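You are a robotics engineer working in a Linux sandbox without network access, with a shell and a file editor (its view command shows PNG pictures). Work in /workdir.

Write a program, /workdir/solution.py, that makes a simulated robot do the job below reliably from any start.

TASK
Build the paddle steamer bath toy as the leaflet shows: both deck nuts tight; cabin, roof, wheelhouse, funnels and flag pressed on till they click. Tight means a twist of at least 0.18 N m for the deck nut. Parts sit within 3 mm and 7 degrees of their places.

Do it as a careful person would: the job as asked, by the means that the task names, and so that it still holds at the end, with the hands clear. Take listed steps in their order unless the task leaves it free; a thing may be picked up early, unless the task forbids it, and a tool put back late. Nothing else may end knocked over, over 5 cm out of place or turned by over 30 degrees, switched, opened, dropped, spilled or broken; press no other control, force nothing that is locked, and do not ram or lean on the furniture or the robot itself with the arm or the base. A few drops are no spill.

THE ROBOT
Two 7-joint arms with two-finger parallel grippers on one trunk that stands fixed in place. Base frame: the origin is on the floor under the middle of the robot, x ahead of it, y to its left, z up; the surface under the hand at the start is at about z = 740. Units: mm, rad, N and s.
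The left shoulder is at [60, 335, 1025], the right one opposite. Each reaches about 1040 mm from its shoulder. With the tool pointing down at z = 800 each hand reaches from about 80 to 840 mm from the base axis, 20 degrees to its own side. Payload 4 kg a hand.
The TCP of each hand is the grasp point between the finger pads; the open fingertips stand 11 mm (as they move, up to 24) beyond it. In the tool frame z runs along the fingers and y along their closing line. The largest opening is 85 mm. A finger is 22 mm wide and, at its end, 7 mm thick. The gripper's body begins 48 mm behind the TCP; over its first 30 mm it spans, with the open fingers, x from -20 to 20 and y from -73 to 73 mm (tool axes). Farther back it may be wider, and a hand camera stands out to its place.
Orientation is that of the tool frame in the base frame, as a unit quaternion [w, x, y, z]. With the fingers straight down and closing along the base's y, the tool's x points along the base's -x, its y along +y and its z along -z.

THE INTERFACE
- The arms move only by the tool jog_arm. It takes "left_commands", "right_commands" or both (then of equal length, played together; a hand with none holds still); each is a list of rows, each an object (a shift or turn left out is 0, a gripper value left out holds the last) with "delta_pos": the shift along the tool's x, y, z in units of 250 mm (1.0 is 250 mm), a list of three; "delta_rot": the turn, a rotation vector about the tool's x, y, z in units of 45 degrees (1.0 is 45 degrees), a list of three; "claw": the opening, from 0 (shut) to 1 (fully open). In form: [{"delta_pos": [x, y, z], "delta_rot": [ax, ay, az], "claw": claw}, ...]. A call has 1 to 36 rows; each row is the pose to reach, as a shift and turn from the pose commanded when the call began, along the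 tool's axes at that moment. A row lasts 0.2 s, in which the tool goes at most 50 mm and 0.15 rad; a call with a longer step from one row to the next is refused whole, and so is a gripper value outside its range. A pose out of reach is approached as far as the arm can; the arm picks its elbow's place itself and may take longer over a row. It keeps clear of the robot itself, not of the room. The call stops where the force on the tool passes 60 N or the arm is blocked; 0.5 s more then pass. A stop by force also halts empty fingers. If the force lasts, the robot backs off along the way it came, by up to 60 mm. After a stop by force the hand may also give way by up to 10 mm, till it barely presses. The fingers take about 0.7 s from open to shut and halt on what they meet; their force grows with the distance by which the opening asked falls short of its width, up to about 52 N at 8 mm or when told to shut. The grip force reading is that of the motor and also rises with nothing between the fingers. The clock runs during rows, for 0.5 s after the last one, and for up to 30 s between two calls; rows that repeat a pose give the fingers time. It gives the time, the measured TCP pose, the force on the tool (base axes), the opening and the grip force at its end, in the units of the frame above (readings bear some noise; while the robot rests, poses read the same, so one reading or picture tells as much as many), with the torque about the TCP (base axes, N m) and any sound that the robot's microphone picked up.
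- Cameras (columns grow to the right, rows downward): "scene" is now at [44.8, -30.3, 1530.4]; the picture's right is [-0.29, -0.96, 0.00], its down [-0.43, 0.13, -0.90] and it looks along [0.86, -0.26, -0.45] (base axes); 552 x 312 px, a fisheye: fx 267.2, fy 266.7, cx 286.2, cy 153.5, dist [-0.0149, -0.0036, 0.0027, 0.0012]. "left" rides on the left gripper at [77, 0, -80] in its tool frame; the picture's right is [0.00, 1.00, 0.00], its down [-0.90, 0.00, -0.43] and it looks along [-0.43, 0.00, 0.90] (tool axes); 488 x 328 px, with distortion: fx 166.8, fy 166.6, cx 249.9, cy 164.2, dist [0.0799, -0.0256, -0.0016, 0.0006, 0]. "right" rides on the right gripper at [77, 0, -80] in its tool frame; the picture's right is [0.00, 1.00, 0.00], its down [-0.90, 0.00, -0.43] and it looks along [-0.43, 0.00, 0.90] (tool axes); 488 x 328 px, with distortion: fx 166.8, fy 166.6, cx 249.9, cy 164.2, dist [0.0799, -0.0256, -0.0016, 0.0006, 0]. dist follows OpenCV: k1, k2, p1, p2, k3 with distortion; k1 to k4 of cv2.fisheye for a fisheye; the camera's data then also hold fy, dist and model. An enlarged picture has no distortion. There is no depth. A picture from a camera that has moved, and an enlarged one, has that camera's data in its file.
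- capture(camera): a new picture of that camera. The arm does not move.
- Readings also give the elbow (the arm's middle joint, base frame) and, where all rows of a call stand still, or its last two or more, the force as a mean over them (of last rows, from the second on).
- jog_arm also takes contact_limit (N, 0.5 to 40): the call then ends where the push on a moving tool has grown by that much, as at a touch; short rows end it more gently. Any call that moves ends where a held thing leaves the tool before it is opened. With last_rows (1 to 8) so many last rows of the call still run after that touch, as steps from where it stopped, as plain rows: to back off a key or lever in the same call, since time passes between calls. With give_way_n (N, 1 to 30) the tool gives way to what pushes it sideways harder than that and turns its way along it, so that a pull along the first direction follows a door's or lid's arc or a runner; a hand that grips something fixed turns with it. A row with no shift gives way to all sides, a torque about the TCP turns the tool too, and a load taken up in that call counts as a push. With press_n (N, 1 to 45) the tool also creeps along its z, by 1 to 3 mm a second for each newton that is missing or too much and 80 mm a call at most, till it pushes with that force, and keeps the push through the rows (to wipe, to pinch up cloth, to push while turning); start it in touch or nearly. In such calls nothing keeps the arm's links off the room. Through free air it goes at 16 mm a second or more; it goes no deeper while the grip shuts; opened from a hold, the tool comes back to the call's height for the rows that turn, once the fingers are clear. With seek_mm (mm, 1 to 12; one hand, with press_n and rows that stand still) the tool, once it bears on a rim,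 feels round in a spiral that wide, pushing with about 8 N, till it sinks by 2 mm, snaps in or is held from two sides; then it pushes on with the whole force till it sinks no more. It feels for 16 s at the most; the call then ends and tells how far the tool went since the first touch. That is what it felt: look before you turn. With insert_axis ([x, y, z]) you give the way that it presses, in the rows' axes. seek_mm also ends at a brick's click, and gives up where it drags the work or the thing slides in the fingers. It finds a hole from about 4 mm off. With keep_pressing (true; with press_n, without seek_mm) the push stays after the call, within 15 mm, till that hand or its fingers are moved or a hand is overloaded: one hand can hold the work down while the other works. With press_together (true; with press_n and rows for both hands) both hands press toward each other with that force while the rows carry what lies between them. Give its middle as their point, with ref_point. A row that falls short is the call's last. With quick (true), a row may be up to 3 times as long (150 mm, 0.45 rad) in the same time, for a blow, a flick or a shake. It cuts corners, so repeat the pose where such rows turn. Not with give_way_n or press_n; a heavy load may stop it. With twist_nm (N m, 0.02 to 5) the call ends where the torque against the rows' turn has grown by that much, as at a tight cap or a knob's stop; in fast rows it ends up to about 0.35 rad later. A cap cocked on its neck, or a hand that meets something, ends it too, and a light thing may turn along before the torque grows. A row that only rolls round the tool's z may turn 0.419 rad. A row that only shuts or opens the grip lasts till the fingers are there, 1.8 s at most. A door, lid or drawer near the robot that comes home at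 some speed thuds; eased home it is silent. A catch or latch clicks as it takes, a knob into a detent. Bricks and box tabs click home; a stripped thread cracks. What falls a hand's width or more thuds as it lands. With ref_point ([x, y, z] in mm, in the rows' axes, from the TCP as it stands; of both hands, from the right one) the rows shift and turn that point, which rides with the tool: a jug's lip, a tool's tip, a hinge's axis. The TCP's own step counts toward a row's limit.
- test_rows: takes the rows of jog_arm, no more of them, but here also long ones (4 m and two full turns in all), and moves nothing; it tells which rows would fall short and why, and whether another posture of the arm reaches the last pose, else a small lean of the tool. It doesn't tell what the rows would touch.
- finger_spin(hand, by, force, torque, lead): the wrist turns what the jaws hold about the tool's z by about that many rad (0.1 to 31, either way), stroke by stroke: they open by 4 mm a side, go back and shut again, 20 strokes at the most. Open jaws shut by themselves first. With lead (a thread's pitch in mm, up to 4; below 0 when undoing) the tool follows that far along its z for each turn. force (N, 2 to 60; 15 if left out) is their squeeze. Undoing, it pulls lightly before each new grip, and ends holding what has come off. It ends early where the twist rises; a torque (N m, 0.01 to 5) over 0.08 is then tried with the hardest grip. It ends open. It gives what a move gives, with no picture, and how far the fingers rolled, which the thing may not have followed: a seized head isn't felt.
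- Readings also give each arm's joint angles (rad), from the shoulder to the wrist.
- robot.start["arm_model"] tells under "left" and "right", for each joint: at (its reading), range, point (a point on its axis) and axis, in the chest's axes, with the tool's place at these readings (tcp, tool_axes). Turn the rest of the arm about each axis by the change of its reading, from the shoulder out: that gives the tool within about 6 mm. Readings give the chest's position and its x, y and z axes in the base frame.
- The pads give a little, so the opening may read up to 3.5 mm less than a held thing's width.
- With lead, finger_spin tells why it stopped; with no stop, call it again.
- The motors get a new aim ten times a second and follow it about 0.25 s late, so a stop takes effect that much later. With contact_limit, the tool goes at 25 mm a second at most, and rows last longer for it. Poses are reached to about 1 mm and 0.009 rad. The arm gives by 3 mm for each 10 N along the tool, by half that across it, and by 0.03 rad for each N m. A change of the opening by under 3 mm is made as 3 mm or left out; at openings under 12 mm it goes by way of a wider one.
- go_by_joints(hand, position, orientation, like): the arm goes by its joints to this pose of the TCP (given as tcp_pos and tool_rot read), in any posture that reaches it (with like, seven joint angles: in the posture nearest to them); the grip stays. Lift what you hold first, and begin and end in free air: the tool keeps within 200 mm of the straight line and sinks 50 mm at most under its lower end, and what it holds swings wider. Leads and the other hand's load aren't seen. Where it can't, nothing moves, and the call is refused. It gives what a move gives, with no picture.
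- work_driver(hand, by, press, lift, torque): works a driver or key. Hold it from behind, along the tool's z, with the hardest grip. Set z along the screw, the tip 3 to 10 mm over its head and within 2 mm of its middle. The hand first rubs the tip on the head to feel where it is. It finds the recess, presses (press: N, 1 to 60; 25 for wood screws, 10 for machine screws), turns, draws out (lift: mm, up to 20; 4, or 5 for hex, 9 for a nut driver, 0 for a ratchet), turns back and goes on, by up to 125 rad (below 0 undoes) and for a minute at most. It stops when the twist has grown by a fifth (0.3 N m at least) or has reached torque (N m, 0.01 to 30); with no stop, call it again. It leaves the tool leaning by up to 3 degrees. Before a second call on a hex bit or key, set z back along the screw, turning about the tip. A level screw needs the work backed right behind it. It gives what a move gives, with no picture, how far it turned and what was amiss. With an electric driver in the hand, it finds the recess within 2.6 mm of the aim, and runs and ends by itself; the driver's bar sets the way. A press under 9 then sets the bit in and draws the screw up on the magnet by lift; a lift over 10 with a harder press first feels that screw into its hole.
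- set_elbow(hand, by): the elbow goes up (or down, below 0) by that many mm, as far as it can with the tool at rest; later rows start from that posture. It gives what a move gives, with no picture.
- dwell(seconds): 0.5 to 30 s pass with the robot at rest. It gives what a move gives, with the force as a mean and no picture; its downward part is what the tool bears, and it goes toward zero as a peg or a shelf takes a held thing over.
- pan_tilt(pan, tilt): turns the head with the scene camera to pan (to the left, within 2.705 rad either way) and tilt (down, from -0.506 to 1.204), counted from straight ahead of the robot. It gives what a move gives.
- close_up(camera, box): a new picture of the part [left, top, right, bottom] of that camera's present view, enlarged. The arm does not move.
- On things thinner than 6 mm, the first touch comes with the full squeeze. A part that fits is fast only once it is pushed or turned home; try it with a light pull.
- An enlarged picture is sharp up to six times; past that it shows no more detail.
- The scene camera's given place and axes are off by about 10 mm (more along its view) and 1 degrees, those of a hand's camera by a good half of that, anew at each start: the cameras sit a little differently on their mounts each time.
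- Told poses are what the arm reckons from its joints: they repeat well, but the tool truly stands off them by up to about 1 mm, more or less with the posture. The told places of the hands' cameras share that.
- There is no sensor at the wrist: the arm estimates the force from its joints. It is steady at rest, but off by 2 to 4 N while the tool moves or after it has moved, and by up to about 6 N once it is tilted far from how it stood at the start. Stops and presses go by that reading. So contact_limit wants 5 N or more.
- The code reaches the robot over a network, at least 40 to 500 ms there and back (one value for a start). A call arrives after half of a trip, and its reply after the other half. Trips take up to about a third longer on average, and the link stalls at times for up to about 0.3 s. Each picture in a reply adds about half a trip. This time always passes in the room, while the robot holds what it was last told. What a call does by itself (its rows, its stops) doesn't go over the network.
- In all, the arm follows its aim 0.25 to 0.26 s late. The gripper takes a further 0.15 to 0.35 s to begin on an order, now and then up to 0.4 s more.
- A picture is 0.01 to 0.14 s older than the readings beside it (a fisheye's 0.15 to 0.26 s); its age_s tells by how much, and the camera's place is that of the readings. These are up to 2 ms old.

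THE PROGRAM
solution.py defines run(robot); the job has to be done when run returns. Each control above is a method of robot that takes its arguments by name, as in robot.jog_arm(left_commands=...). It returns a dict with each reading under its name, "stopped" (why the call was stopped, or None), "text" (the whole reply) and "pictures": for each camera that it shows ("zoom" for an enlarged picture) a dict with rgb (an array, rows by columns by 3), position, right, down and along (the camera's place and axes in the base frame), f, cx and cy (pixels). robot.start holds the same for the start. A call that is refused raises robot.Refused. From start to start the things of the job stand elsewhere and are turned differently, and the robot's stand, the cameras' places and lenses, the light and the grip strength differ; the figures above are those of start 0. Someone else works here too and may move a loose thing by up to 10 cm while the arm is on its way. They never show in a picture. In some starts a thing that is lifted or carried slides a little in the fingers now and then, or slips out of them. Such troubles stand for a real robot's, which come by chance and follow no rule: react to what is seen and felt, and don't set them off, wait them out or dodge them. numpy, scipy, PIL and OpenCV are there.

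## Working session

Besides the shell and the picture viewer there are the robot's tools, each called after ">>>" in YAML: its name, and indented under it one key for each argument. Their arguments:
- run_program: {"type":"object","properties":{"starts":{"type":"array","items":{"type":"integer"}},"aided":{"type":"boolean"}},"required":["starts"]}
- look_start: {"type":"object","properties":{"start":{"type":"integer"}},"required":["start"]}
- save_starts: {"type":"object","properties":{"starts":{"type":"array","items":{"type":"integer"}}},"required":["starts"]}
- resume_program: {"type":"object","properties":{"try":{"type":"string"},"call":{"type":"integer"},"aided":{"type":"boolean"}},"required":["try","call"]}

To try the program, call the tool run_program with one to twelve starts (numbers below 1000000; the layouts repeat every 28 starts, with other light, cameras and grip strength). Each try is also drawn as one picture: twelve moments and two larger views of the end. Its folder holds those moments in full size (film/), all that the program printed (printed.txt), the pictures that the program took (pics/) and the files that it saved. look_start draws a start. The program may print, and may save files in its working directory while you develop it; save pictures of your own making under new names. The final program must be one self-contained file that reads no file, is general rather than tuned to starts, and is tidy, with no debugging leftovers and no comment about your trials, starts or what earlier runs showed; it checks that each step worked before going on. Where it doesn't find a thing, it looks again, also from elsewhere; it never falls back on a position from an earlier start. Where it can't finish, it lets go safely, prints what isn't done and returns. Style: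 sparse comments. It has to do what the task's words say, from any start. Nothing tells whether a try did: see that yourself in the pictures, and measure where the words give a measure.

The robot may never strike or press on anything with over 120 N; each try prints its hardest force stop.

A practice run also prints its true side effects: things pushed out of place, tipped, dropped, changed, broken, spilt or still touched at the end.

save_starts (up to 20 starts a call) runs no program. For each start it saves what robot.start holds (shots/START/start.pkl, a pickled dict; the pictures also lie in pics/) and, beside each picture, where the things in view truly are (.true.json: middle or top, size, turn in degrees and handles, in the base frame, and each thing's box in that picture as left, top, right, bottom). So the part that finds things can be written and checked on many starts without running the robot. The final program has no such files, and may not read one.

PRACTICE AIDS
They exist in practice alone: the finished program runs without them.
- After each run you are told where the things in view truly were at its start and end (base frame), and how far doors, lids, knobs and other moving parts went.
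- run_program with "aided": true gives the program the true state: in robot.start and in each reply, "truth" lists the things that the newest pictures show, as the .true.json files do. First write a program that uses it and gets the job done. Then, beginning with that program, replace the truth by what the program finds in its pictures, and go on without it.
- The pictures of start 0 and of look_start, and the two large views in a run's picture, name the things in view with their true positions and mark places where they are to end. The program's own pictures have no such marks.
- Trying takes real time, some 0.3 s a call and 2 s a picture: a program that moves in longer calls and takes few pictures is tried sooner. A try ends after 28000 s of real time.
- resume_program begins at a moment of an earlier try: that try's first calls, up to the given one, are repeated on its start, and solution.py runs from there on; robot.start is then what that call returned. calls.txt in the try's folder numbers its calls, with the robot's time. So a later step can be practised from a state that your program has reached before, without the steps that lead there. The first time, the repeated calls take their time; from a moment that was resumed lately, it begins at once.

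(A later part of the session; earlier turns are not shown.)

```bash
cd /workdir; cat src/a_geom.py src/b_parts.py
```

```text
"""Builds the paddle steamer bath toy with two arms.

Every part has a model made of convex solids. The models serve to find the parts in the
pictures, to measure them on the table and in the fingers, and to plan clear grasps.
"""
import collections
import functools
import itertools
import re

import cv2
import numpy as np
from scipy.optimize import least_squares
from scipy.spatial import ConvexHull, KDTree
from scipy.spatial.transform import Rotation

inv = np.linalg.inv
norm = np.linalg.norm


# ---------------------------------------------------------------- poses

def shift(x=0.0, y=0.0, z=0.0):
    pose = np.eye(4)
    pose[:3, 3] = x, y, z
    return pose


def twist(vector):
    """Pose from three shifts (mm) and a rotation vector (rad)."""
    pose = shift(*vector[:3])
    pose[:3, :3] = cv2.Rodrigues(np.array(vector[3:6], float))[0]
    return pose


def untwist(pose):
    return np.r_[pose[:3, 3], Rotation.from_matrix(pose[:3, :3]).as_rotvec()]


def rx(degrees):
    return twist([0, 0, 0, np.radians(degrees), 0, 0])


def ry(degrees):
    return twist([0, 0, 0, 0, np.radians(degrees), 0])


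def rz(degrees):
    return twist([0, 0, 0, 0, 0, np.radians(degrees)])


def apply(pose, points):
    return np.asarray(points, float) @ pose[:3, :3].T + pose[:3, 3]


def unit(v):
    return v / np.maximum(norm(v, axis=-1, keepdims=True), 1e-12)


def wrap(degrees):
    return (degrees + 180) % 360 - 180


def heading(v):
    return np.degrees(np.arctan2(v[1], v[0]))


def angle(a, b):
    return np.degrees(np.arccos(np.clip(np.dot(a, b), -1, 1)))


def lean(pose):
    return angle(pose[:3, 2], [0, 0, 1])


def turn_between(a, b):
    return np.degrees(np.arccos(np.clip((np.sum(a[:3, :3] * b[:3, :3]) - 1) / 2, -1, 1)))


def about(point, pose):
    return shift(*point) @ pose @ inv(shift(*point))


def alike(a, b, mm, degrees):
    return norm((a - b)[:3, 3]) < mm and turn_between(a, b) < degrees


def ramp(x, low, high):
    return np.clip((x - low) / (high - low), 0, 1)


# ---------------------------------------------------------------- models

def grid(*axes):
    return np.array(list(itertools.product(*axes)), float)


def box(x0, x1, y0, y1, z0, z1):
    return grid((x0, x1), (y0, y1), (z0, z1))


def ring(radius, z, x=0.0, y=0.0, sides=28):
    a = np.arange(sides) * 2 * np.pi / sides
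    return np.c_[x + radius * np.cos(a), y + radius * np.sin(a), np.full(sides, float(z))]


def lathe(profile, x=0.0, y=0.0):
    return np.vstack([ring(radius, z, x, y) for radius, z in profile])


def rod(radius, z0, z1, x=0.0, y=0.0):
    return lathe([(radius, z0), (radius, z1)], x, y)


def level(outline, z):
    return np.c_[outline, np.full(len(outline), float(z))]


class Model:
    """Convex solids, each (colour, corners), and marks, each (colour, loop).

    A mark is the rim of a hole or a patch. It runs anticlockwise as seen from outside,
    and its colour is the one around it. A solid without a colour is not looked for in pictures.
    """

    def __init__(self, solids, marks=(), spacing=2.0, rounding=0.0):
        self.solids, self.marks = solids, marks
        self.rounding = np.broadcast_to(rounding, len(solids))
        self.corners = np.vstack([points for _, points in solids])
        hulls = [ConvexHull(points) for _, points in solids]
        planes = [h.equations[np.unique(h.equations.round(4) + 0.0, axis=0, return_index=True)[1]] for h in hulls]
        self.planes = np.vstack(planes)
        self.first = np.cumsum([0] + [len(p) for p in planes[:-1]])
        self.centre, self.half = (self.corners.min(0) + self.corners.max(0)) / 2, np.ptp(self.corners, axis=0) / 2
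        self.radius = norm(self.corners - self.centre, axis=1).max()
        self._sample_edges(hulls, spacing)
        self.cloud = self._sample_faces(hulls, max(3.0, spacing))

    def _sample_edges(self, hulls, spacing):
        edges = []
        for (colour, points), hull, rounding in zip(self.solids, hulls, self.rounding):
            normals = hull.equations[:, :3]
            for i, k in zip(*np.nonzero(hull.neighbors > np.arange(len(normals))[:, None])):
                j = hull.neighbors[i, k]
                if normals[i] @ normals[j] < 0.9995:
                    edges.append((*points[np.delete(hull.simplices[i], k)], normals[i], normals[j], colour, False, rounding))
        for colour, loop in self.marks:
            normal = unit(np.cross(loop[1] - loop[0], loop[2] - loop[1]))
            for a, b in zip(loop, np.roll(loop, -1, 0)):
                edges.append((a, b, normal, unit(np.cross(normal, b - a)), colour, True, 0))
        a, b, n1, n2, colour, mark, rounding = map(np.array, zip(*edges))
        count = np.maximum(1, np.round(norm(b - a, axis=1) / spacing)).astype(int)
        i = np.repeat(np.arange(len(a)), count)
        points = a[i] + (b - a)[i] * np.concatenate([(np.arange(n) + 0.5) / n for n in count])[:, None]
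        exposed = np.ones(len(i), bool)
        for n, other in ((n1[i], n2[i]), (n2[i], n1[i])):
            inward = unit(n * np.sum(n * other, 1, keepdims=True) - other)
            exposed &= self.distance(points + 0.3 * inward + 0.05 * n) > 0.01
        keep = (exposed | mark[i]) & np.array([c is not None for c in colour])[i]
        i = i[keep]
        self.points, self.tangents, self.lengths = points[keep], unit(b - a)[i], (norm(b - a, axis=1) / count)[i]
        self.n1, self.n2, self.colours, self.is_mark = n1[i], n2[i], colour[i], mark[i]
        cosines = np.sum(self.n1 * self.n2, 1, keepdims=True)
        self.sharp, self.fillets = cosines[:, 0] < 0.6, rounding[i, None]
        self.cores = self.points - self.fillets * (self.n1 + self.n2) / np.maximum(1 + cosines, 0.5)

    def _sample_faces(self, hulls, spacing):
        cloud = [self.corners]
        for hull in hulls:
            for a, b, c in hull.points[hull.simplices]:
                u, v = np.meshgrid(np.linspace(0, 1, 2 + int(norm(b - a) / spacing)),
                                   np.linspace(0, 1, 2 + int(norm(c - a) / spacing)))
                inside = u + v <= 1.001
                cloud.append(a + np.outer(u[inside], b - a) + np.outer(v[inside], c - a))
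        cloud = np.vstack(cloud)
        return cloud[np.unique(np.round(cloud / spacing), axis=0, return_index=True)[1]]

    def distance(self, points):
        """Lower bound of each point's distance from the model, below zero inside it."""
        heights = (batch @ self.planes[:, :3].T + self.planes[:, 3] for batch in np.array_split(points, 1 + len(points) // 500))
        return np.concatenate([np.maximum.reduceat(h, self.first, axis=1).min(1) for h in heights])

    def clearance(self, pose, cloud, enough):
        local = (cloud - pose[:3, 3]) @ pose[:3, :3]
        near = local[(np.abs(local - self.centre) < self.half + enough).all(1)]
        return min(enough, self.distance(near).min()) if len(near) else enough

    def hides(self, points, eye, grow=-0.03):
        if len(points) > 500:
            eye = np.broadcast_to(eye, points.shape)
            return np.concatenate([self.hides(points[i:i + 500], eye[i:i + 500], grow) for i in range(0, len(points), 500)])
        heights = points @ self.planes[:, :3].T + self.planes[:, 3] - grow
        rates = (eye - points) @ self.planes[:, :3].T + 1e-9
        t = -heights / rates
        enter = np.maximum.reduceat(np.where(rates < 0, t, 0), self.first, axis=1)
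        leave = np.minimum.reduceat(np.where(rates > 0, t, 1), self.first, axis=1)
        return (np.maximum(enter, 0) < np.minimum(leave, 1)).any(1)

    def edges_seen(self, eye, most=1500):
        """Indices of the edge samples seen from eye, and which of them are outlines."""
        sight = unit(eye - self.points)
        d1, d2 = np.sum(sight * self.n1, 1), np.sum(sight * self.n2, 1)
        outline = (d1 * d2 < 0) & ~self.is_mark
        crease = np.where(self.is_mark, d1 > 0.15, self.sharp & (np.minimum(d1, d2) > 0.15))
        i = np.nonzero(outline | crease)[0]
        i = i[::1 + len(i) // most]
        i = i[~self.hides(self.points[i], eye)]
        return i, outline[i] | self.is_mark[i]


def tip(opening):
    """How far the fingertips stand beyond the TCP."""
    return np.sqrt(57 ** 2 - (opening / 2 - 6) ** 2) - 33


@functools.lru_cache(None)
def gripper(opening):
    y, z = opening / 2, tip(opening)
    finger = [box(-11, 11, y, y + 7, z - 37.5, z), box(-9, 9, y + 1, y + 13.5, z - 42, z - 6),
              box(-14, 14, y + 1, y + 32, z - 62, z - 42),
              np.vstack([box(-14, 14, y + 18, y + 32, z - 55, z - 43), box(-14, 14, 48 + y / 5, 64 + y / 5, -85, -62)]),
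              np.vstack([box(-20, 20, y + 1, y + 15, z - 48, z - 36), box(-20, 20, 5, 22, -80, -70)])]
    body = [np.vstack([box(-20, 20, -25, 25, -80, -62), box(-24, 24, -44, 44, -100, -82)]), rod(40, -140, -93),
            rod(47, -350, -138), box(-58, -33, -22, 22, -122, -77), box(35, 102, -17, 17, -120, -82),
            box(35, 88, -48, 48, -168, -133)]
    return Model([(None, p) for p in finger + [p * [1, -1, 1] for p in finger] + body], spacing=12)


# ---------------------------------------------------------------- the kit (x runs from bow to stern)

def inset(outline, by):
    ahead = unit(np.roll(outline, -1, 0) - outline)[:, ::-1] * [-1, 1]
    behind = np.roll(ahead, 1, 0)
    return outline + (ahead + behind) * by / (1 + np.sum(ahead * behind, 1, keepdims=True))


def walls(bottom, top, height, thickness):
    ribs = np.stack([level(bottom, 0), level(inset(bottom, thickness), 0),
                     level(top, height), level(inset(top, thickness), height)], 1)
    return [np.vstack(pair) for pair in zip(ribs, np.roll(ribs, -1, 0))]


def on_side(azimuth, distance, loop):
    return apply(rz(azimuth) @ shift(0, -distance) @ rx(90), loop)


HALF_PLAN = np.array([(-125, 16), (-100, 32), (-65, 45), (110, 45), (130, 35), (140, 16)], float)
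PLAN = np.vstack([[(-140, 0)], HALF_PLAN * [1, -1], HALF_PLAN[::-1]])
STUDS, MAST_X = (-72, 102), -111


def hull_model():
    keel = PLAN * [0.83, 0.86]
    red = [np.vstack([level(keel, 0), level(keel + (PLAN - keel) / 7, 6)]), rod(7.4, 24, 40, 149)]
    for wall in walls(keel, PLAN, 42, 4.1):
        if np.ptp(wall[:, 0]) < 100:
            red.append(wall)
            continue
        fore, aft = wall[wall[:, 0] < 0], wall[wall[:, 0] > 0]
        notch = [fore * [0, 1, 1] + [x, 0, 0] for x in (25.5, 34.5)]
        sill = [np.vstack([rib[:2], rib[:2] + (rib[2:] - rib[:2]) * 29 / 42]) for rib in notch]
        red += [np.vstack([fore, notch[0]]), np.vstack([aft, notch[1]]), np.vstack(sill)]
    for s in (1, -1):
        red += [box(-56.5, 10.5, 18.4 * s, 21.5 * s, 1, 14), box(-23 + 30.4 * s, -23 + 33.5 * s, -21.5, 21.5, 1, 14)]
    red += [rod(6.1, 1, 42, x) for x in STUDS]
    studs = [("white", lathe([(4.1, 42), (4.1, 57.5), (3, 60)], x)) for x in STUDS]
    return Model([("red", p) for p in red] + studs, [("red", ring(4.65, 40, 149))], 3)


def tray(name, colour, fixtures):
    turns = np.radians([90 * corner + step for corner in range(4) for step in (1, 30, 60, 89)])
    circle = np.c_[np.cos(turns), np.sin(turns)]
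    outline = np.sign(circle) * [127, 102] + 18 * circle
    model = Model([(colour, np.vstack([level(inset(outline, 2), 0), level(outline, 11)]))], spacing=5)
    model.sharp[:] = False
    rim = [(colour, p) for p in walls(outline, outline, 11, 4)]
    return Kind(name, model, yaws=30, obstacle=Model(rim + [(None, p) for p in fixtures], spacing=3))


def pinch(centre, width, depth, frames=(np.eye(4),), cost=0.0, final=True, tilts=range(0, 360, 10)):
    """Grasps across the y of each frame, at each tilt, with the fingertips depth beyond centre.

    Only a final grasp may put the part in its place.
    """
    back = shift(0, 0, depth - tip(width))
    return [Grasp(shift(*centre) @ frame @ ry(tilt) @ rx(180) @ rz(flip) @ back, width, cost, final)
            for frame in frames for tilt in tilts for flip in (0, 180)]


def improvised_grasps(model, pose, floor):
    """Grasps from above on any two opposed bulges of a part as it lies."""
    points = apply(pose, np.vstack([model.cloud, model.points]))
    grasps = []
    for spin, roll in itertools.product(range(0, 180, 10), (0, -8, 8)):
        frame = shift(*apply(pose, model.centre)[:2], floor) @ rz(heading(pose[:3, np.argmin(np.abs(pose[2, :3]))]) + spin) @ rx(roll)
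        local = apply(inv(frame), points)
        for aside, height in itertools.product(range(-28, 29, 4), (0.3, 3, 5.5, 8, 12)):
            beyond = np.maximum(np.abs(local[:, 0] - aside) - 10, height + 1 - local[:, 2])
            between, nearby = local[beyond < 0], local[beyond < 2.5, 1]
            if len(between) < 10:
                continue
            low, high = between[:, 1].min(), between[:, 1].max()
            one, other = (between[np.abs(between[:, 1] - side) < 0.5, ::2] for side in (low, high))
            skew = max(norm(one[:, None] - other, axis=2).min() / (high - low + 1), (low - nearby.min()) / 3, (nearby.max() - high) / 3)
            if 7 < high - low < 72 and skew < 0.25:
                width = round(high - low)
                tool = inv(pose) @ frame @ shift(aside, (low + high) / 2, height + tip(width)) @ rx(180)
                cost = 1.5 + 8 * skew + abs(aside) / 20 + 2 * ramp(between[:, 2].max() - height, 8, 2)
                grasps += [Grasp(tool @ flip, width, cost, False) for flip in HALF_TURN]
    return grasps


class Kind:
    """A sort of thing. turns leave it unchanged; each of downs may point down when it rests."""

    def __init__(self, name, model, turns=(np.eye(4),), downs=((0, 0, -1),), grasps=(), yaws=180, obstacle=None):
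        self.name, self.model, self.turns, self.grasps, self.yaws = name, model, np.array(turns), grasps, yaws
        self.obstacle = obstacle or model
        self.paint = model.solids[0][0]
        self.rests = []
        for down in downs:
            rest = twist(np.r_[0, 0, 0, Rotation.align_vectors([[0, 0, -1]], [down])[0].as_rotvec()])
            self.rests.append(shift(*-apply(rest, model.centre)[:2], -apply(rest, model.corners)[:, 2].min()) @ rest)

    def resting_poses(self, step):
        """The different ways to rest at the origin, step degrees apart."""
        poses = []
        for rest in self.rests:
            folds = np.sum((rest @ self.turns @ inv(rest))[:, 2, 2] > 0.999)
            span = 360 / folds if folds < 8 else step
            poses += [rz(yaw) @ rest for yaw in np.arange(0, span - 1e-6, step) if abs(wrap(yaw)) <= self.yaws]
        return poses

    def rests_as_usual(self, pose):
        return np.max((self.rests[0] @ self.turns)[:, 2, :3] @ pose[2, :3]) > 0.9

    def steady(self, rest):
        corners = apply(rest, self.model.corners)
        return np.ptp(corners[corners[:, 2] < 0.6, :2], axis=0).max() > 0.45 * corners[:, 2].max()

    def settled(self, pose, floor):
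        """The resting pose closest to pose."""
        ups = np.vstack([(rest @ self.turns)[:, 2, :3] for rest in self.rests]) @ pose[:3, :3].T
        up, centre = ups[np.argmax(ups[:, 2])], apply(pose, self.model.centre)
        pose = twist(np.r_[centre, unit(np.cross(up, [0, 0, 1])) * np.arccos(min(up[2], 1))]) @ shift(*-centre) @ pose
        return shift(z=floor - apply(pose, self.model.corners)[:, 2].min()) @ pose

    def matched(self, pose, other):
        """Like nearest, but a round part is spun to match exactly."""
        pose = self.nearest(pose, other)
        return pose @ rz(heading((inv(pose) @ other)[:3, 0])) if len(self.turns) >= len(ROUND) else pose

    def nearest(self, pose, other):
        """Of the poses that look like pose, the one turned least from other."""
        poses = pose @ self.turns
        return poses[np.argmax(np.sum(poses[:, :3, :3] * other[:3, :3], (1, 2)))]


Grasp = collections.namedtuple("Grasp", "tool width cost final")
TRAY_FLOOR = 4
ROUND = [rz(a) for a in range(0, 360, 15)]
ACROSS = ROUND[:12]
HALF_TURN = [rz(0), rz(180)]
END_OR_SIDE = [(0, 0, -1), (1, 0, 0), (0, 0, 1)]
ANY_FACE = [(0, 0, -1), (0, 1, 0), (1, 0, 0), (0, 0, 1)]

MAST_HOLDER = (40, -88)
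GREEN_TRAY = tray("green tray", "tray", [
    rod(7, 1, 18, *MAST_HOLDER), rod(7, 1, 40, -98, -86), rod(3, 1, 18, -45, -30), rod(4, 1, 11, -108, -34)])
GREY_TRAY = tray("grey tray", "grey", [box(x - 10, x + 10, y - 2, y + 2, 1, 10) for x in (-12, 102) for y in (-77, -43)])
LEAFLET = Kind("leaflet", Model([("white", apply(ry(30), box(0, 3, -210, 210, 3, 95)))], spacing=6), yaws=30, obstacle=Model(
    [(None, np.vstack([box(2, 195, -217, 217, 0, 1), box(155, 195, -217, 217, 264, 265)]))], spacing=6))

HULL = Kind("hull", hull_model(), grasps=[
    g for s in (1, -1) for g in pinch((6, 41.5 * s, 32), 4, 10, [rx(-8.5 * s)])])
BALLAST = Kind(
    "ballast block", Model([("grey", box(-30, 30, -18, 18, -13, 13))], rounding=0.8),
    HALF_TURN + [rx(180), ry(180)], ANY_FACE[:3],
    pinch((0, 0, 0), 36, 2) + pinch((0, 0, 0), 26, 2, [rx(90)], 1, False))
AXLE = Kind(
    "paddle wheel axle", Model([("yellow", rod(28.7, 46.8, 67)), ("yellow", rod(28.7, -67, -46.8)),
                                ("white", rod(4.1, -69, 69)), ("white", rod(8.1, -24, 24))]),
    ROUND + [turn @ rx(180) for turn in ROUND], [(1, 0, 0), (0, 0, -1)], pinch((0, 0, 0), 16, 10, ACROSS))
DECK = Kind(
    "deck", Model([("cream", np.vstack([level(inset(PLAN, -0.45), z) for z in (3.5, 4)])), ("cream", box(-31, 61.4, -22.2, 22.2, 3.6, 16)),
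                   ("cream", rod(7.6, 3.6, 20, MAST_X)), (None, np.vstack([level(PLAN, z) for z in (0, 3.2)]))],
                  [("cream", ring(4.4, 4, x)) for x in STUDS] + [("cream", ring(4.3, 20, MAST_X))], 3, (0, 0.8, 0, 0)),
    grasps=pinch((15, 0, 10), 44, 4.5) + pinch((-15, 0, 10), 44, 4.5, cost=1))
NUT = Kind(
    "deck nut", Model([("blue", lathe([(13.45, 0), (13.45, 12), (11, 16.4)]))], [("blue", ring(4.5, 0)[::-1])], 1.5),
    ROUND, END_OR_SIDE, pinch((0, 0, 7), 27, 3, ACROSS) + pinch((0, 0, 10), 27, 2.3, ACROSS, 2))
CABIN = Kind(
    "cabin", Model([("white", box(-50, 50, -26, 26, 0, 30)), ("white", box(-46.1, 46.1, -22.2, 22.2, 2, 36))],
                   [("yellow", on_side(a, 26.4, ring(5, 0, x, 18, 16))) for a in (0, 180) for x in (-33, -11, 11, 33)],
                   rounding=(1.8, 0.3)),
    HALF_TURN, ANY_FACE,
    pinch((0, 0, 16), 52, 6) + pinch((30, 0, 16), 52, 6, cost=1) + pinch((-30, 0, 16), 52, 6, cost=1)
    + pinch((0, 0, 16.3), 57.7, 3.6, [rx(20), rx(-20)], 3, False))
ROOF = Kind(
    "cabin roof", Model([("blue", box(-50, 50, -26, 26, 0, 11)), ("blue", box(-44.1, -22.9, -12.5, 12.5, 2, 19))]
                        + [("blue", lathe([(8, 2), (8, 19.5), (7, 21)], x)) for x in (2, 34)], rounding=(1.5, 1, 0, 0)),
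    downs=[(0, 0, -1), (0, 0, 1)],
    grasps=pinch((0, 0, 6), 52, 4.5) + pinch((25, 0, 6), 52, 4.5, cost=1) + pinch((-25, 0, 6), 52, 4.5, cost=1)
    + pinch((0, 0, 6), 52, 2.6, cost=5, tilts=(-10, 10)) + pinch((0, 0, 6), 52, 0.8, cost=6, tilts=(-20, 20))
    + pinch((2, 0, 16), 16, 3.5, ACROSS[::3], 2))
WHEELHOUSE = Kind(
    "wheelhouse", Model([("yellow", box(-14, 14, -16, 16, 0, 26))],
                        [("yellow", on_side(a + b, d, level([(-w, 13), (w, 13), (w, 22), (-w, 22)], 0.2)))
                         for a, d, w in ((0, 16, 10), (90, 14, 12)) for b in (0, 180)], 1.5, 2),
    HALF_TURN, ANY_FACE,
    pinch((0, 0, 13), 32, 6) + pinch((0, 0, 13), 28, 6, [rz(90)]) + pinch((0, 0, 13), 26, 6, [rx(90)], 1, False)
    + pinch((0, 0, 13), 39, 6, [rz(15), rz(-15)], 3, False) + pinch((0, 0, 13), 36, 6, [rz(75), rz(105)], 3, False))
FUNNEL = Kind(
    "funnel", Model([("red", rod(11.4, 0, 34.8)), ("dark", rod(12.05, 34.8, 44))],
                    [("dark", ring(8.4, 44)), ("red", ring(8.4, 0)[::-1])], 1.5),
    ROUND, END_OR_SIDE,
    pinch((0, 0, 22), 23, 7, ACROSS) + pinch((0, 0, 33), 24, 7, ACROSS, 0.5) + pinch((0, 0, 22), 23, 3.5, ACROSS, 2))
MAST = Kind(
    "mast", Model([("white", rod(6.2, 15, 60.2)), ("white", lathe([(4.1, 60.2), (4.1, 81.6), (3.4, 82.6)])),
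                   ("white", lathe([(3.1, 82.6), (3.1, 97), (2.4, 98)])), ("white", lathe([(3.3, 0), (4.1, 1), (4.1, 15)]))], spacing=1.5),
    ROUND, END_OR_SIDE[:2], pinch((0, 0, 48), 12, 5, ACROSS))
BASKET = Kind(
    "lookout basket", Model([("red", lathe([(10, 0), (12, 2.2), (12.15, 14)]))], [("red", ring(10.1, 14)), ("red", ring(4.5, 0)[::-1])], 1.5),
    ROUND, END_OR_SIDE, pinch((0, 0, 7), 24, 4.5, ACROSS) + pinch((0, 0, 10.5), 24, 3, ACROSS, 0.7))
FLAG = Kind(
    "flag", Model([("green", lathe([(6.15, 0), (6.15, 19.1), (4.15, 22)])),
                   ("green", np.array([(x, y, z) for y in (1, -1) for x, z in ((5, 4), (5, 20), (26, 12))], float))],
                  [("green", ring(3.4, 0)[::-1])], 1.2),
    downs=[(0, 0, -1), (0.2, 0.98, 0), (0.2, -0.98, 0)],
    grasps=pinch((0, 0, 12), 12, 6) + [
        g for s in (1, -1) for g in pinch((0, 0, 12), 12, 1.4, [rz(90 - 23 * s), rz(90 - 27 * s)], 1, tilts=[-90 * s])])
RUDDER = Kind(
    "rudder", Model([("yellow", lathe([(7.25, 0), (7.25, 14.1), (4.9, 16.1)])), ("yellow", lathe([(2.9, -18), (4.05, -16.7), (4.05, 1)])),
                     ("yellow", box(9.6, 29.9, -1.8, 1.8, -33.8, 2)), ("yellow", box(4, 16, -1.8, 1.8, 0.5, 7))], (), 1.5, (0, 0, 0.9, 0.4)),
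    downs=[(0, 0, -1), (0.18, 0.98, 0), (0.18, -0.98, 0)],
    grasps=pinch((1, 0, 12), 14, 2.5) + [
        g for s in (1, -1) for g in pinch((0, 0, 19.3), 14, 5, [rz(90 - 10.2 * s)], 1, tilts=[-90 * s, -80 * s])])
SPOT = Kind("spot to press on", Model([("white", box(-1, 1, -1, 1, -3, -1))]), grasps=[
    Grasp(turn @ ry(tilt) @ shift(-9 * bool(tilt)) @ rx(180) @ flip @ shift(z=-tip(0)), 0, 0, True)
    for turn in ROUND for tilt in range(0, 41, 10) for flip in HALF_TURN])

# entry: how far above its place a part first meets its host. askew: how else it may be set on, to be righted afterwards.
Step = collections.namedtuple("Step", "kind place host entry fastening askew", defaults=(None, ()))
STEPS = [
    Step(BALLAST, shift(-23, 0, 18), HULL, 9),
    Step(AXLE, shift(30, 0, 33) @ rx(90), HULL, 38),
    Step(DECK, shift(0, 0, 42.3), HULL, 18),
    Step(NUT, shift(STUDS[1], 0, 46.4), HULL, 14, "screw"),
    Step(NUT, shift(STUDS[0], 0, 46.4), HULL, 14, "screw"),
    Step(CABIN, shift(15, 0, 46.7), DECK, 12, "click"),
    Step(ROOF, shift(15, 0, 77.1), CABIN, 6, "click"),
    Step(WHEELHOUSE, shift(-19, 0, 88.2), ROOF, 8, "click"),
    Step(FUNNEL, shift(17, 0, 88.2), ROOF, 10, "click"),
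    Step(FUNNEL, shift(49, 0, 88.2), ROOF, 10, "click"),
    Step(MAST, shift(MAST_X, 0, 47.3), DECK, 15),
    Step(BASKET, shift(MAST_X, 0, 107.4), MAST, 38),
    Step(FLAG, shift(MAST_X, 0, 129.3), MAST, 15.4, "click", ROUND[1:]),
    Step(RUDDER, shift(149, 0, 40), HULL, 18, None, [shift(z=8) @ rz(a) for a in range(-105, 106, 15)]),
]
```

```bash
cd /workdir; cat src/c_vision.py
```

```text
# ---------------------------------------------------------------- measuring in pictures

def colour_map(rgb, name):
    """How well each pixel (0 to 1) suits a paint."""
    r, g, b = np.moveaxis(rgb, -1, 0)
    top = np.maximum(np.maximum(r, g), b)
    scale = top + 20
    spread = (top - np.minimum(np.minimum(r, g), b)) / scale
    if name == "red":
        return ramp((r - np.maximum(g, b)) / scale, 0.10, 0.26) * ramp((g - b) / (np.abs(r - b) + 1), 0.45, 0.3)
    if name == "blue":
        return ramp((b - r) / scale, 0.12, 0.3) * ramp((b - g) / scale, 0.0, 0.08)
    if name == "yellow":
        return ramp((np.minimum(r, g) - b) / scale, 0.2, 0.34) * ramp((r - g) / scale, -0.05, 0.0)
    if name == "green":
        lead = g - np.maximum(r, b)
        return ramp(lead / np.sqrt(scale), 2.9, 4.0)
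    if name == "tray":
        return ramp((g - r) / scale, 0.09, 0.17) * ramp((g - b) / scale, 0.0, 0.06)
    if name == "cream":
        warmth = ramp((r - b) / scale, 0.035, 0.075) * ramp((r - g) / scale, -0.015, 0.008) * ramp((r - g) / scale, 0.22, 0.14)
        return np.maximum(warmth * ramp(top, 70, 120), 0.65 * ramp(np.minimum(r, b), 220, 238))
    if name == "white":
        tinge = (g - (r + b) / 2) / scale
        return (ramp(spread, 0.18, 0.08) * ramp(tinge, 0.045, 0.02) * ramp(top, 80, 140)
                + ramp(spread, 0.24, 0.16) * ramp(tinge, 0.13, 0.08) * ramp(top, 40, 80)) / 2
    if name == "grey":
        return ramp(spread, 0.2, 0.1) * ramp((g - (r + b) / 2) / scale, 0.06, 0.02) * ramp(top, 250, 170)
    return ramp(spread, 0.3, 0.15) * ramp(top, 130, 80)


def balanced(rgb, gains):
    """Applies colour gains. A channel that glare has clipped stays the brightest."""
    scaled = rgb * np.float32(gains)
    return scaled + ramp(rgb, 246, 253) * (scaled.max(2, keepdims=True) - scaled)


class View:
    """An undistorted picture and the pose of its camera."""

    def __init__(self, picture, mount=np.eye(4), gains=1.0):
        axes = Rotation.from_matrix(np.c_[picture["right"], picture["down"], picture["along"]])
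        self.told = twist(np.r_[picture["position"], axes.as_rotvec()])
        self.pose = self.told @ mount
        self.f = picture["f"]
        self.middle = np.array([picture["cx"], picture["cy"]])
        self.rgb = cv2.GaussianBlur(balanced(picture["rgb"].astype(np.float32), gains), (0, 0), 0.7)
        self.lab = cv2.cvtColor(np.minimum(self.rgb / 255, 1), cv2.COLOR_RGB2Lab)
        self.size = np.array(self.rgb.shape[1::-1])
        self.tool, self.reading, self.blockers = None, None, []
        self._maps = {}

    def colour(self, name):
        if name not in self._maps:
            self._maps[name] = np.vstack([colour_map(band, name) for band in np.array_split(self.rgb, 8)], dtype=np.float32)
        return self._maps[name]

    def local(self, points):
        return (points - self.pose[:3, 3]) @ self.pose[:3, :3]

    def project(self, points):
        p = self.local(points)
        return p[..., :2] / np.maximum(p[..., 2:], 1.0) * self.f + self.middle

    def on_level(self, pixels, z):
        flat = (np.asarray(pixels, float) - self.middle) / self.f
        rays = flat @ self.pose[:3, :2].T + self.pose[:3, 2]
        return self.pose[:3, 3] + rays * (z - self.pose[2, 3]) / np.minimum(rays[..., 2:], -1e-3)

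    def edges(self, model, pose, most=1500):
        """A model's edge samples: their indices, whether they are outlines, their points and their normals in the picture."""
        eye = apply(inv(pose), self.pose[:3, 3])
        i, outline = model.edges_seen(eye, most)
        across = np.cross(model.tangents[i], unit(eye - model.points[i]))
        outward = np.where(model.is_mark[i, None], model.n2[i], model.n1[i] + model.n2[i])
        across *= np.sign(np.sum(across * outward, 1, keepdims=True) + 1e-9)
        points = model.cores[i] + model.fillets[i] * unit(np.where(outline[:, None], across, outward))
        normals = unit((across @ pose[:3, :3].T @ self.pose[:3, :3])[:, :2])
        keep = norm(across, axis=1) > 0.3
        return i[keep], outline[keep], points[keep], normals[keep]

    def covered(self, things):
        mask = np.zeros(self.rgb.shape[:2], np.uint8)
        for model, pose in [*self.blockers, *things]:
            for _, corners in model.solids:
                corners = apply(pose, corners)
                if self.local(corners)[:, 2].min() > 10:
                    cv2.fillConvexPoly(mask, cv2.convexHull(self.project(corners).round().astype(np.int32)), 1)
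        return cv2.dilate(mask, np.ones((3, 3)))

    def shows(self, points, others=(), border=4):
        pixels = self.project(points)
        seen = ((pixels > border) & (pixels < self.size - 1 - border)).all(1)
        for model, pose in [*self.blockers, *others]:
            back = inv(pose)
            eye, p = apply(back, self.pose[:3, 3]), apply(back, points)
            near = seen & (norm(np.cross(model.centre - eye, unit(p - eye)), axis=1) < model.radius + 1)
            if near.any():
                seen[near] = ~model.hides(p[near], eye + 30 * unit(p[near] - eye), 0.6)
        return seen


def sample(image, pixels):
    pixels = pixels.astype(np.float32)
    return cv2.remap(image, pixels[..., 0], pixels[..., 1], cv2.INTER_LINEAR, borderMode=cv2.BORDER_REPLICATE)


class Edges:
    """For each model edge that a view should show, the picture's edge within reach (mm) of it."""

    def __init__(self, view, model, pose, reach, others=()):
        self.view = view
        index, outline, points, normals = view.edges(model, pose)
        seen = view.shows(apply(pose, points), others)
        index, self.outline, self.points, self.normals = index[seen], outline[seen], points[seen], normals[seen]
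        self.count, self.share = seen.sum(), seen.sum() / max(len(seen), 1)
        sight = unit(apply(inv(pose), view.pose[:3, 3]) - self.points)
        self.lengths = model.lengths[index] * norm(np.cross(sight, model.tangents[index]), axis=1)
        self.tolerance = 0.35 + 0.6 * model.fillets[index, 0] * ~self.outline
        if self.count:
            self.mm = np.median(view.local(apply(pose, self.points))[:, 2]) / view.f
            self._search(view.project(apply(pose, self.points)), model.colours[index], max(reach / self.mm, 2.0))

    def _search(self, pixels, colours, reach):
        step = max(1.0, reach / 24)
        n = int(np.ceil(reach / step)) + 3
        offsets = np.arange(-n, n + 1) * step
        lines = pixels[:, None] + offsets[None, :, None] * self.normals[:, None]
        along = (self.normals[:, ::-1] * [1, -1])[:, None]
        lab = sum(sample(self.view.lab, lines + k * along) for k in (-1.5, 0, 1.5)) / 3
        paint = np.zeros(lines.shape[:2], np.float32)
        for name in set(colours):
            paint[colours == name] = sample(self.view.colour(name), lines[colours == name])
        slope = norm(lab[:, 2:] - lab[:, :-2], axis=2)
        before, here, after = slope[:, 1:-3], slope[:, 2:-2], slope[:, 3:-1]
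        inside, outside = (paint[:, :-6] + paint[:, 1:-5]) / 2, (paint[:, 5:-1] + paint[:, 6:]) / 2
        suits = np.where(self.outline[:, None], 0.2 + 0.3 * inside + 0.5 * np.maximum(inside - outside, -0.2),
                         0.1 + 0.3 * np.minimum(inside, outside))
        strength = here ** 2 / (here ** 2 + 25) * (0.7 + 0.3 * ramp(here, 5, 40)) * suits * ((here >= before) & (here > after))
        offsets = offsets[3:-3]
        best = (np.arange(len(pixels)), np.argmax(strength * np.exp(-0.7 * (offsets / reach) ** 2), axis=1))
        fine = 0.5 * (after - before)[best] / np.maximum((2 * here - before - after)[best], 1e-6)
        self.pixels = pixels + self.normals * (offsets[best[1]] + step * np.clip(fine, -0.5, 0.5))[:, None]
        self.weights, self.paint, self.contrast = strength[best], inside[best], (inside - outside)[best][self.outline]

    def errors(self, pose, swell):
        """Misfits in pixels, and how they grow as the points move."""
        p = self.view.local(apply(pose, self.points))
        flat = p[:, :2] / p[:, 2:]
        misfit = np.sum((flat * self.view.f + self.view.middle - self.pixels) * self.normals, 1)
        gradient = np.c_[self.normals, -np.sum(flat * self.normals, 1)] * self.view.f / p[:, 2:]
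        return misfit + self.outline * swell, gradient @ self.view.pose[:3, :3].T


class Fit:
    """A pose fitted to views. slack: how far (mm, degrees) it may leave the guess, along and about the axes of pivot."""

    def __init__(self, model, guess, views, slack, reach=6.0, others=(), pivot=None):
        pivot = shift(*apply(guess, model.centre)) if pivot is None else pivot
        self.task = model, views, slack, reach, others, pivot
        start = inv(pivot) @ guess
        # The seventh unknown is how far glare has swollen the outline.
        slack = np.r_[slack[:3], np.radians(slack[3:]), 0.4]
        change = np.zeros(7)
        self.pose, self.score, self.share, self.evidence, self.contrast = guess, 0.0, 0.0, 0.0, 0.0
        self.change = change  # DEV
        for span in np.r_[reach, np.geomspace(reach, 0.8, 2 + int(np.log2(reach)))]:
            found = [e for e in (Edges(v, model, self.pose, span, others) for v in views) if e.count]
            if not found:
                return
            for soft in (0.5, 0.3, 0.2, 0.15):
                normal, pull = np.diag(slack ** -2.0), change * slack ** -2.0
                for edges in found:
                    misfit, gradient = edges.errors(self.pose, change[6])
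                    gradient = gradient @ pivot[:3, :3]
                    arms = apply(twist(change) @ start, edges.points) - change[:3]
                    jacobian = np.c_[gradient, np.cross(arms, gradient), edges.outline]
                    scale = max(soft * span / edges.mm, 0.6)
                    weights = edges.weights / (1 + (misfit / scale / 1.5) ** 2) ** 2 / scale ** 2 * min(1, 100 / edges.count)
                    normal += jacobian.T @ (jacobian * weights[:, None])
                    pull += jacobian.T @ (misfit * weights)
                change = change - np.linalg.solve(normal, pull)
                self.pose = pivot @ twist(change) @ start
        agree = np.concatenate([(np.abs(e.errors(self.pose, change[6])[0]) < np.maximum(1.0, e.tolerance / e.mm))
                                * ramp(e.weights, 0.02, 0.12) for e in found])
        lengths, paint = np.concatenate([e.lengths for e in found]), np.concatenate([e.paint for e in found])
        self.share = max(e.share for e in found)
        self.score = max(np.average(agree * (0.3 + 0.7 * paint), weights=lengths), np.average(agree, weights=lengths) - 0.35)
        self.evidence = (self.score - 0.35) * lengths.sum()
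        self.contrast = np.concatenate([[0]] + [e.contrast for e in found]).mean()
        self.change = change * [1, 1, 1, 57.3, 57.3, 57.3, 1]  # DEV

    def improved(self, nudges, enough=0.8):
        """Starts afresh from nudged poses (in the pivot's axes) for as long as that fits clearly better."""
        model, views, slack, reach, others, pivot = self.task
        if self.score >= enough:
            return self
        best = max((Fit(model, pivot @ nudge @ inv(pivot) @ self.pose, views, slack, reach, others, pivot) for nudge in nudges),
                   key=lambda fit: fit.merit)
        return best.improved(nudges, enough) if best.merit > self.merit + 0.03 else self

    @property
    def merit(self):
        return self.score * (0.6 + 0.4 * self.share) * ramp(self.share, 0, 0.15)


def stitch(pictures, f):
    """One picture from enlarged ones that a camera took without moving."""
    low = np.min([[-p["cx"] / p["f"], -p["cy"] / p["f"]] for p in pictures], 0)
    high = np.max([(np.array(p["rgb"].shape[1::-1]) - [p["cx"], p["cy"]]) / p["f"] for p in pictures], 0)
    size = tuple(((high - low) * f).astype(int))
    total = np.zeros((*size[::-1], 4), np.float32)
    for p in pictures:
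        k = f / p["f"]
        rows, columns = (np.minimum(np.arange(n), np.arange(n)[::-1]) for n in p["rgb"].shape[:2])
        warp = np.c_[k * np.eye(2), -low * f - k * np.array([p["cx"], p["cy"]])]
        rgb = cv2.warpAffine(p["rgb"], warp, size, flags=cv2.INTER_CUBIC).astype(np.float32)
        weight = cv2.warpAffine(np.minimum.outer(rows, columns).astype(np.float32), warp, size)[..., None]
        both = (weight[..., 0] > 2) & (total[..., 3] > 2)
        if both.any():
            rgb *= np.median(total[both, :3] / total[both, 3:] / (rgb[both] + 0.5), 0)
        total += np.dstack([rgb * weight, weight])
    return dict(pictures[0], rgb=total[..., :3] / (total[..., 3:] + 1e-6), f=f, cx=-low[0] * f, cy=-low[1] * f)


class Window:
    """A shrunk patch of a view, in which a model's edges are slid about to find where they match."""

    def __init__(self, view, hidden, pixel, shrink, slide, radius):
        self.view, self.pixel, self.shrink, self.slide = view, pixel, shrink, int(slide / shrink) + 1
        self.half = self.slide + int(1.5 * radius / shrink) + 3
        lab = self._cut(view.lab)
        self.slopes = [cv2.Sobel(lab, -1, 1, 0) / 4, cv2.Sobel(lab, -1, 0, 1) / 4]
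        self.open = self._cut((hidden == 0).astype(np.float32))
        self.paints, self.responses = {}, {}

    def _cut(self, image):
        side = 2 * self.half + 1
        whole = int(round(side * self.shrink))
        patch = cv2.warpAffine(image, np.c_[np.eye(2), (whole - 1) / 2 - self.pixel], (whole, whole))
        return cv2.resize(patch, (side, side), interpolation=cv2.INTER_AREA)

    def response(self, colour, outline, sector):
        if colour not in self.paints:
            self.paints[colour] = self._cut(self.view.colour(colour))
        if (colour, outline, sector) not in self.responses:
            self.responses[colour, outline, sector] = self._response(self.paints[colour], outline, sector)
        return self.responses[colour, outline, sector]

    def _response(self, paint, outline, sector):
        c, s = np.cos(sector * np.pi / 8), np.sin(sector * np.pi / 8)
        across = np.sum((c * self.slopes[0] + s * self.slopes[1]) ** 2, 2)
        total = np.sum(self.slopes[0] ** 2 + self.slopes[1] ** 2, 2)
        inside, outside = (np.roll(paint, (round(k * s), round(k * c)), (0, 1)) for k in (1.9, -1.9))
        suits = 0.1 + 0.4 * inside + 0.5 * np.maximum(inside - outside, -0.2) if outline else 0.4 * np.minimum(inside, outside)
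        response = (across ** 2 / (total + 25) / (total + 0.1) * suits).astype(np.float32)
        response = 0.8 * cv2.dilate(response, np.ones((3, 3))) + 0.2 * response
        return np.dstack([response * self.open, (1 if outline else 0.4) * self.open])

    def match(self, model, pose):
        """The best score for the pose when it is slid about, and the pose there."""
        i, outline, points, normals = self.view.edges(model, pose, 120)
        pixels = self.view.project(apply(pose, points))
        side = 2 * self.slide + 1
        corners = np.clip(((pixels - self.pixel) / self.shrink).round().astype(int) + self.half - self.slide,
                          0, 2 * (self.half - self.slide))
        sectors = np.round(np.arctan2(normals[:, 1], normals[:, 0]) * 8 / np.pi).astype(int) % 16
        sums = sum(self.response(colour, edge, sector)[v:v + side, u:u + side]
                   for colour, edge, sector, (u, v) in zip(model.colours[i], outline, sectors, corners))
        most = np.sum(np.where(outline, 1, 0.4))
        _, score, _, place = cv2.minMaxLoc(sums[..., 0] / np.maximum(0.7 * sums[..., 1] + 0.3 * most, 0.7 * most))
        centre = apply(pose, model.centre)
        moved = self.view.on_level(self.view.project(centre) + (np.array(place) - self.slide) * self.shrink, centre[2])
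        return score, shift(*moved - centre) @ pose


def search(view, kind, region, floor, others=(), hints=()):
    """The best fit for a thing that rests with its middle in region (x0, x1, y0, y1), or None."""
    model = kind.model
    grain = np.clip(model.radius / 22, 0.9, 4.0)
    poses = kind.resting_poses(np.clip(np.degrees(3 * grain / model.radius), 4, 10))
    hidden = view.covered(others)
    height = floor(np.zeros(3)) + min(rest[2] @ np.r_[model.centre, 1] for rest in poses)
    raster = np.indices(view.size, np.int16).T
    painted = cv2.morphologyEx(((view.colour(kind.paint) > 0.7) & (hidden == 0)).astype(np.uint8), cv2.MORPH_OPEN, np.ones((2, 2)))
    painted[painted > 0] = within(view.on_level(raster[painted > 0], height), region, model.radius)
    count, labels = cv2.connectedComponents(cv2.morphologyEx(painted, cv2.MORPH_CLOSE, np.ones((5, 5))))
    sizes = np.sort(np.ptp(model.solids[0][1], axis=0))
    matches = []
    for label in 1 + np.argsort(-np.bincount(labels.ravel())[1:])[:8]:
        pixels = raster[labels == label]
        mm = view.local(view.on_level(pixels.mean(0), height))[2] / view.f
        if len(pixels) * mm ** 2 < 0.15 * sizes[1] * sizes[2]:
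            continue
        radius = model.radius / mm
        slide = np.minimum(np.abs(np.ptp(pixels, axis=0) / 2 - 0.6 * radius) + 0.6 * radius, 400)
        steps = np.ceil(slide / max(0.1 * view.f, 0.9 * radius)).astype(int)
        for cell in np.ndindex(*steps):
            pixel = (pixels.min(0) + pixels.max(0)) / 2 + slide * ((2 * np.array(cell) + 1) / steps - 1)
            window = Window(view, hidden, pixel, grain / mm, np.max(slide / steps), radius)
            for rest in poses:
                x, y, _ = view.on_level(pixel, floor(np.zeros(3)) + rest[2] @ np.r_[model.centre, 1])
                matches.append(window.match(model, shift(x, y, floor(np.array([x, y, 0]))) @ rest))
    chosen = {True: [], False: []}
    for score, pose in sorted((m for m in matches if m[0] > 0.2), key=lambda m: -m[0]):
        centre, rivals = apply(pose, model.centre), chosen[bool(kind.rests_as_usual(pose))]
        if len(rivals) == 7 or not within(centre, region):
            continue
        new = all(norm(centre - apply(p, model.centre)) > 0.4 * model.radius or turn_between(kind.nearest(pose, p), p) > 25 for p in rivals)
        if new and all(other.clearance(at, apply(pose, model.cloud), 0) > -9 for other, at in others):
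            rivals.append(pose)
    fits = [Fit(model, pose, [view], (10, 10, 1, 2, 2, 10), 2.5 * grain, others) for pose in [*hints, *chosen[True], *chosen[False]]]

    def belief(fit):
        pixels = view.project(apply(fit.pose, view.edges(model, fit.pose, 200)[2]))
        return fit.merit ** 2 * (1.5 - sample(hidden.astype(np.float32), pixels[None]).mean()) * (0.6 + fit.contrast)

    def sight(fit):
        return view.on_level(view.project(apply(fit.pose, model.centre)), height)

    def detail(fit):
        return fit.evidence * (1.25 if kind.rests_as_usual(fit.pose) else 1)

    if not fits:
        return None
    # Belief tells where the thing is. The pose there that explains most edges tells how it rests.
    nudges = [shift(*offset) for offset in ring(3 * grain, 0, sides=6)]
    fits += [fit.improved(nudges) for fit in sorted(fits, key=belief)[-3:]]
    place = sight(max(fits, key=belief))
    return max((fit for fit in fits if norm(sight(fit) - place) < 0.6 * model.radius), key=detail)


def square(middle, half):
    return np.repeat(middle[:2], 2) + [-half, half] * 2


def within(points, region, margin=0.0):
    x, y = points[..., 0], points[..., 1]
    return (x > region[0] - margin) & (x < region[1] + margin) & (y > region[2] - margin) & (y < region[3] + margin)
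```

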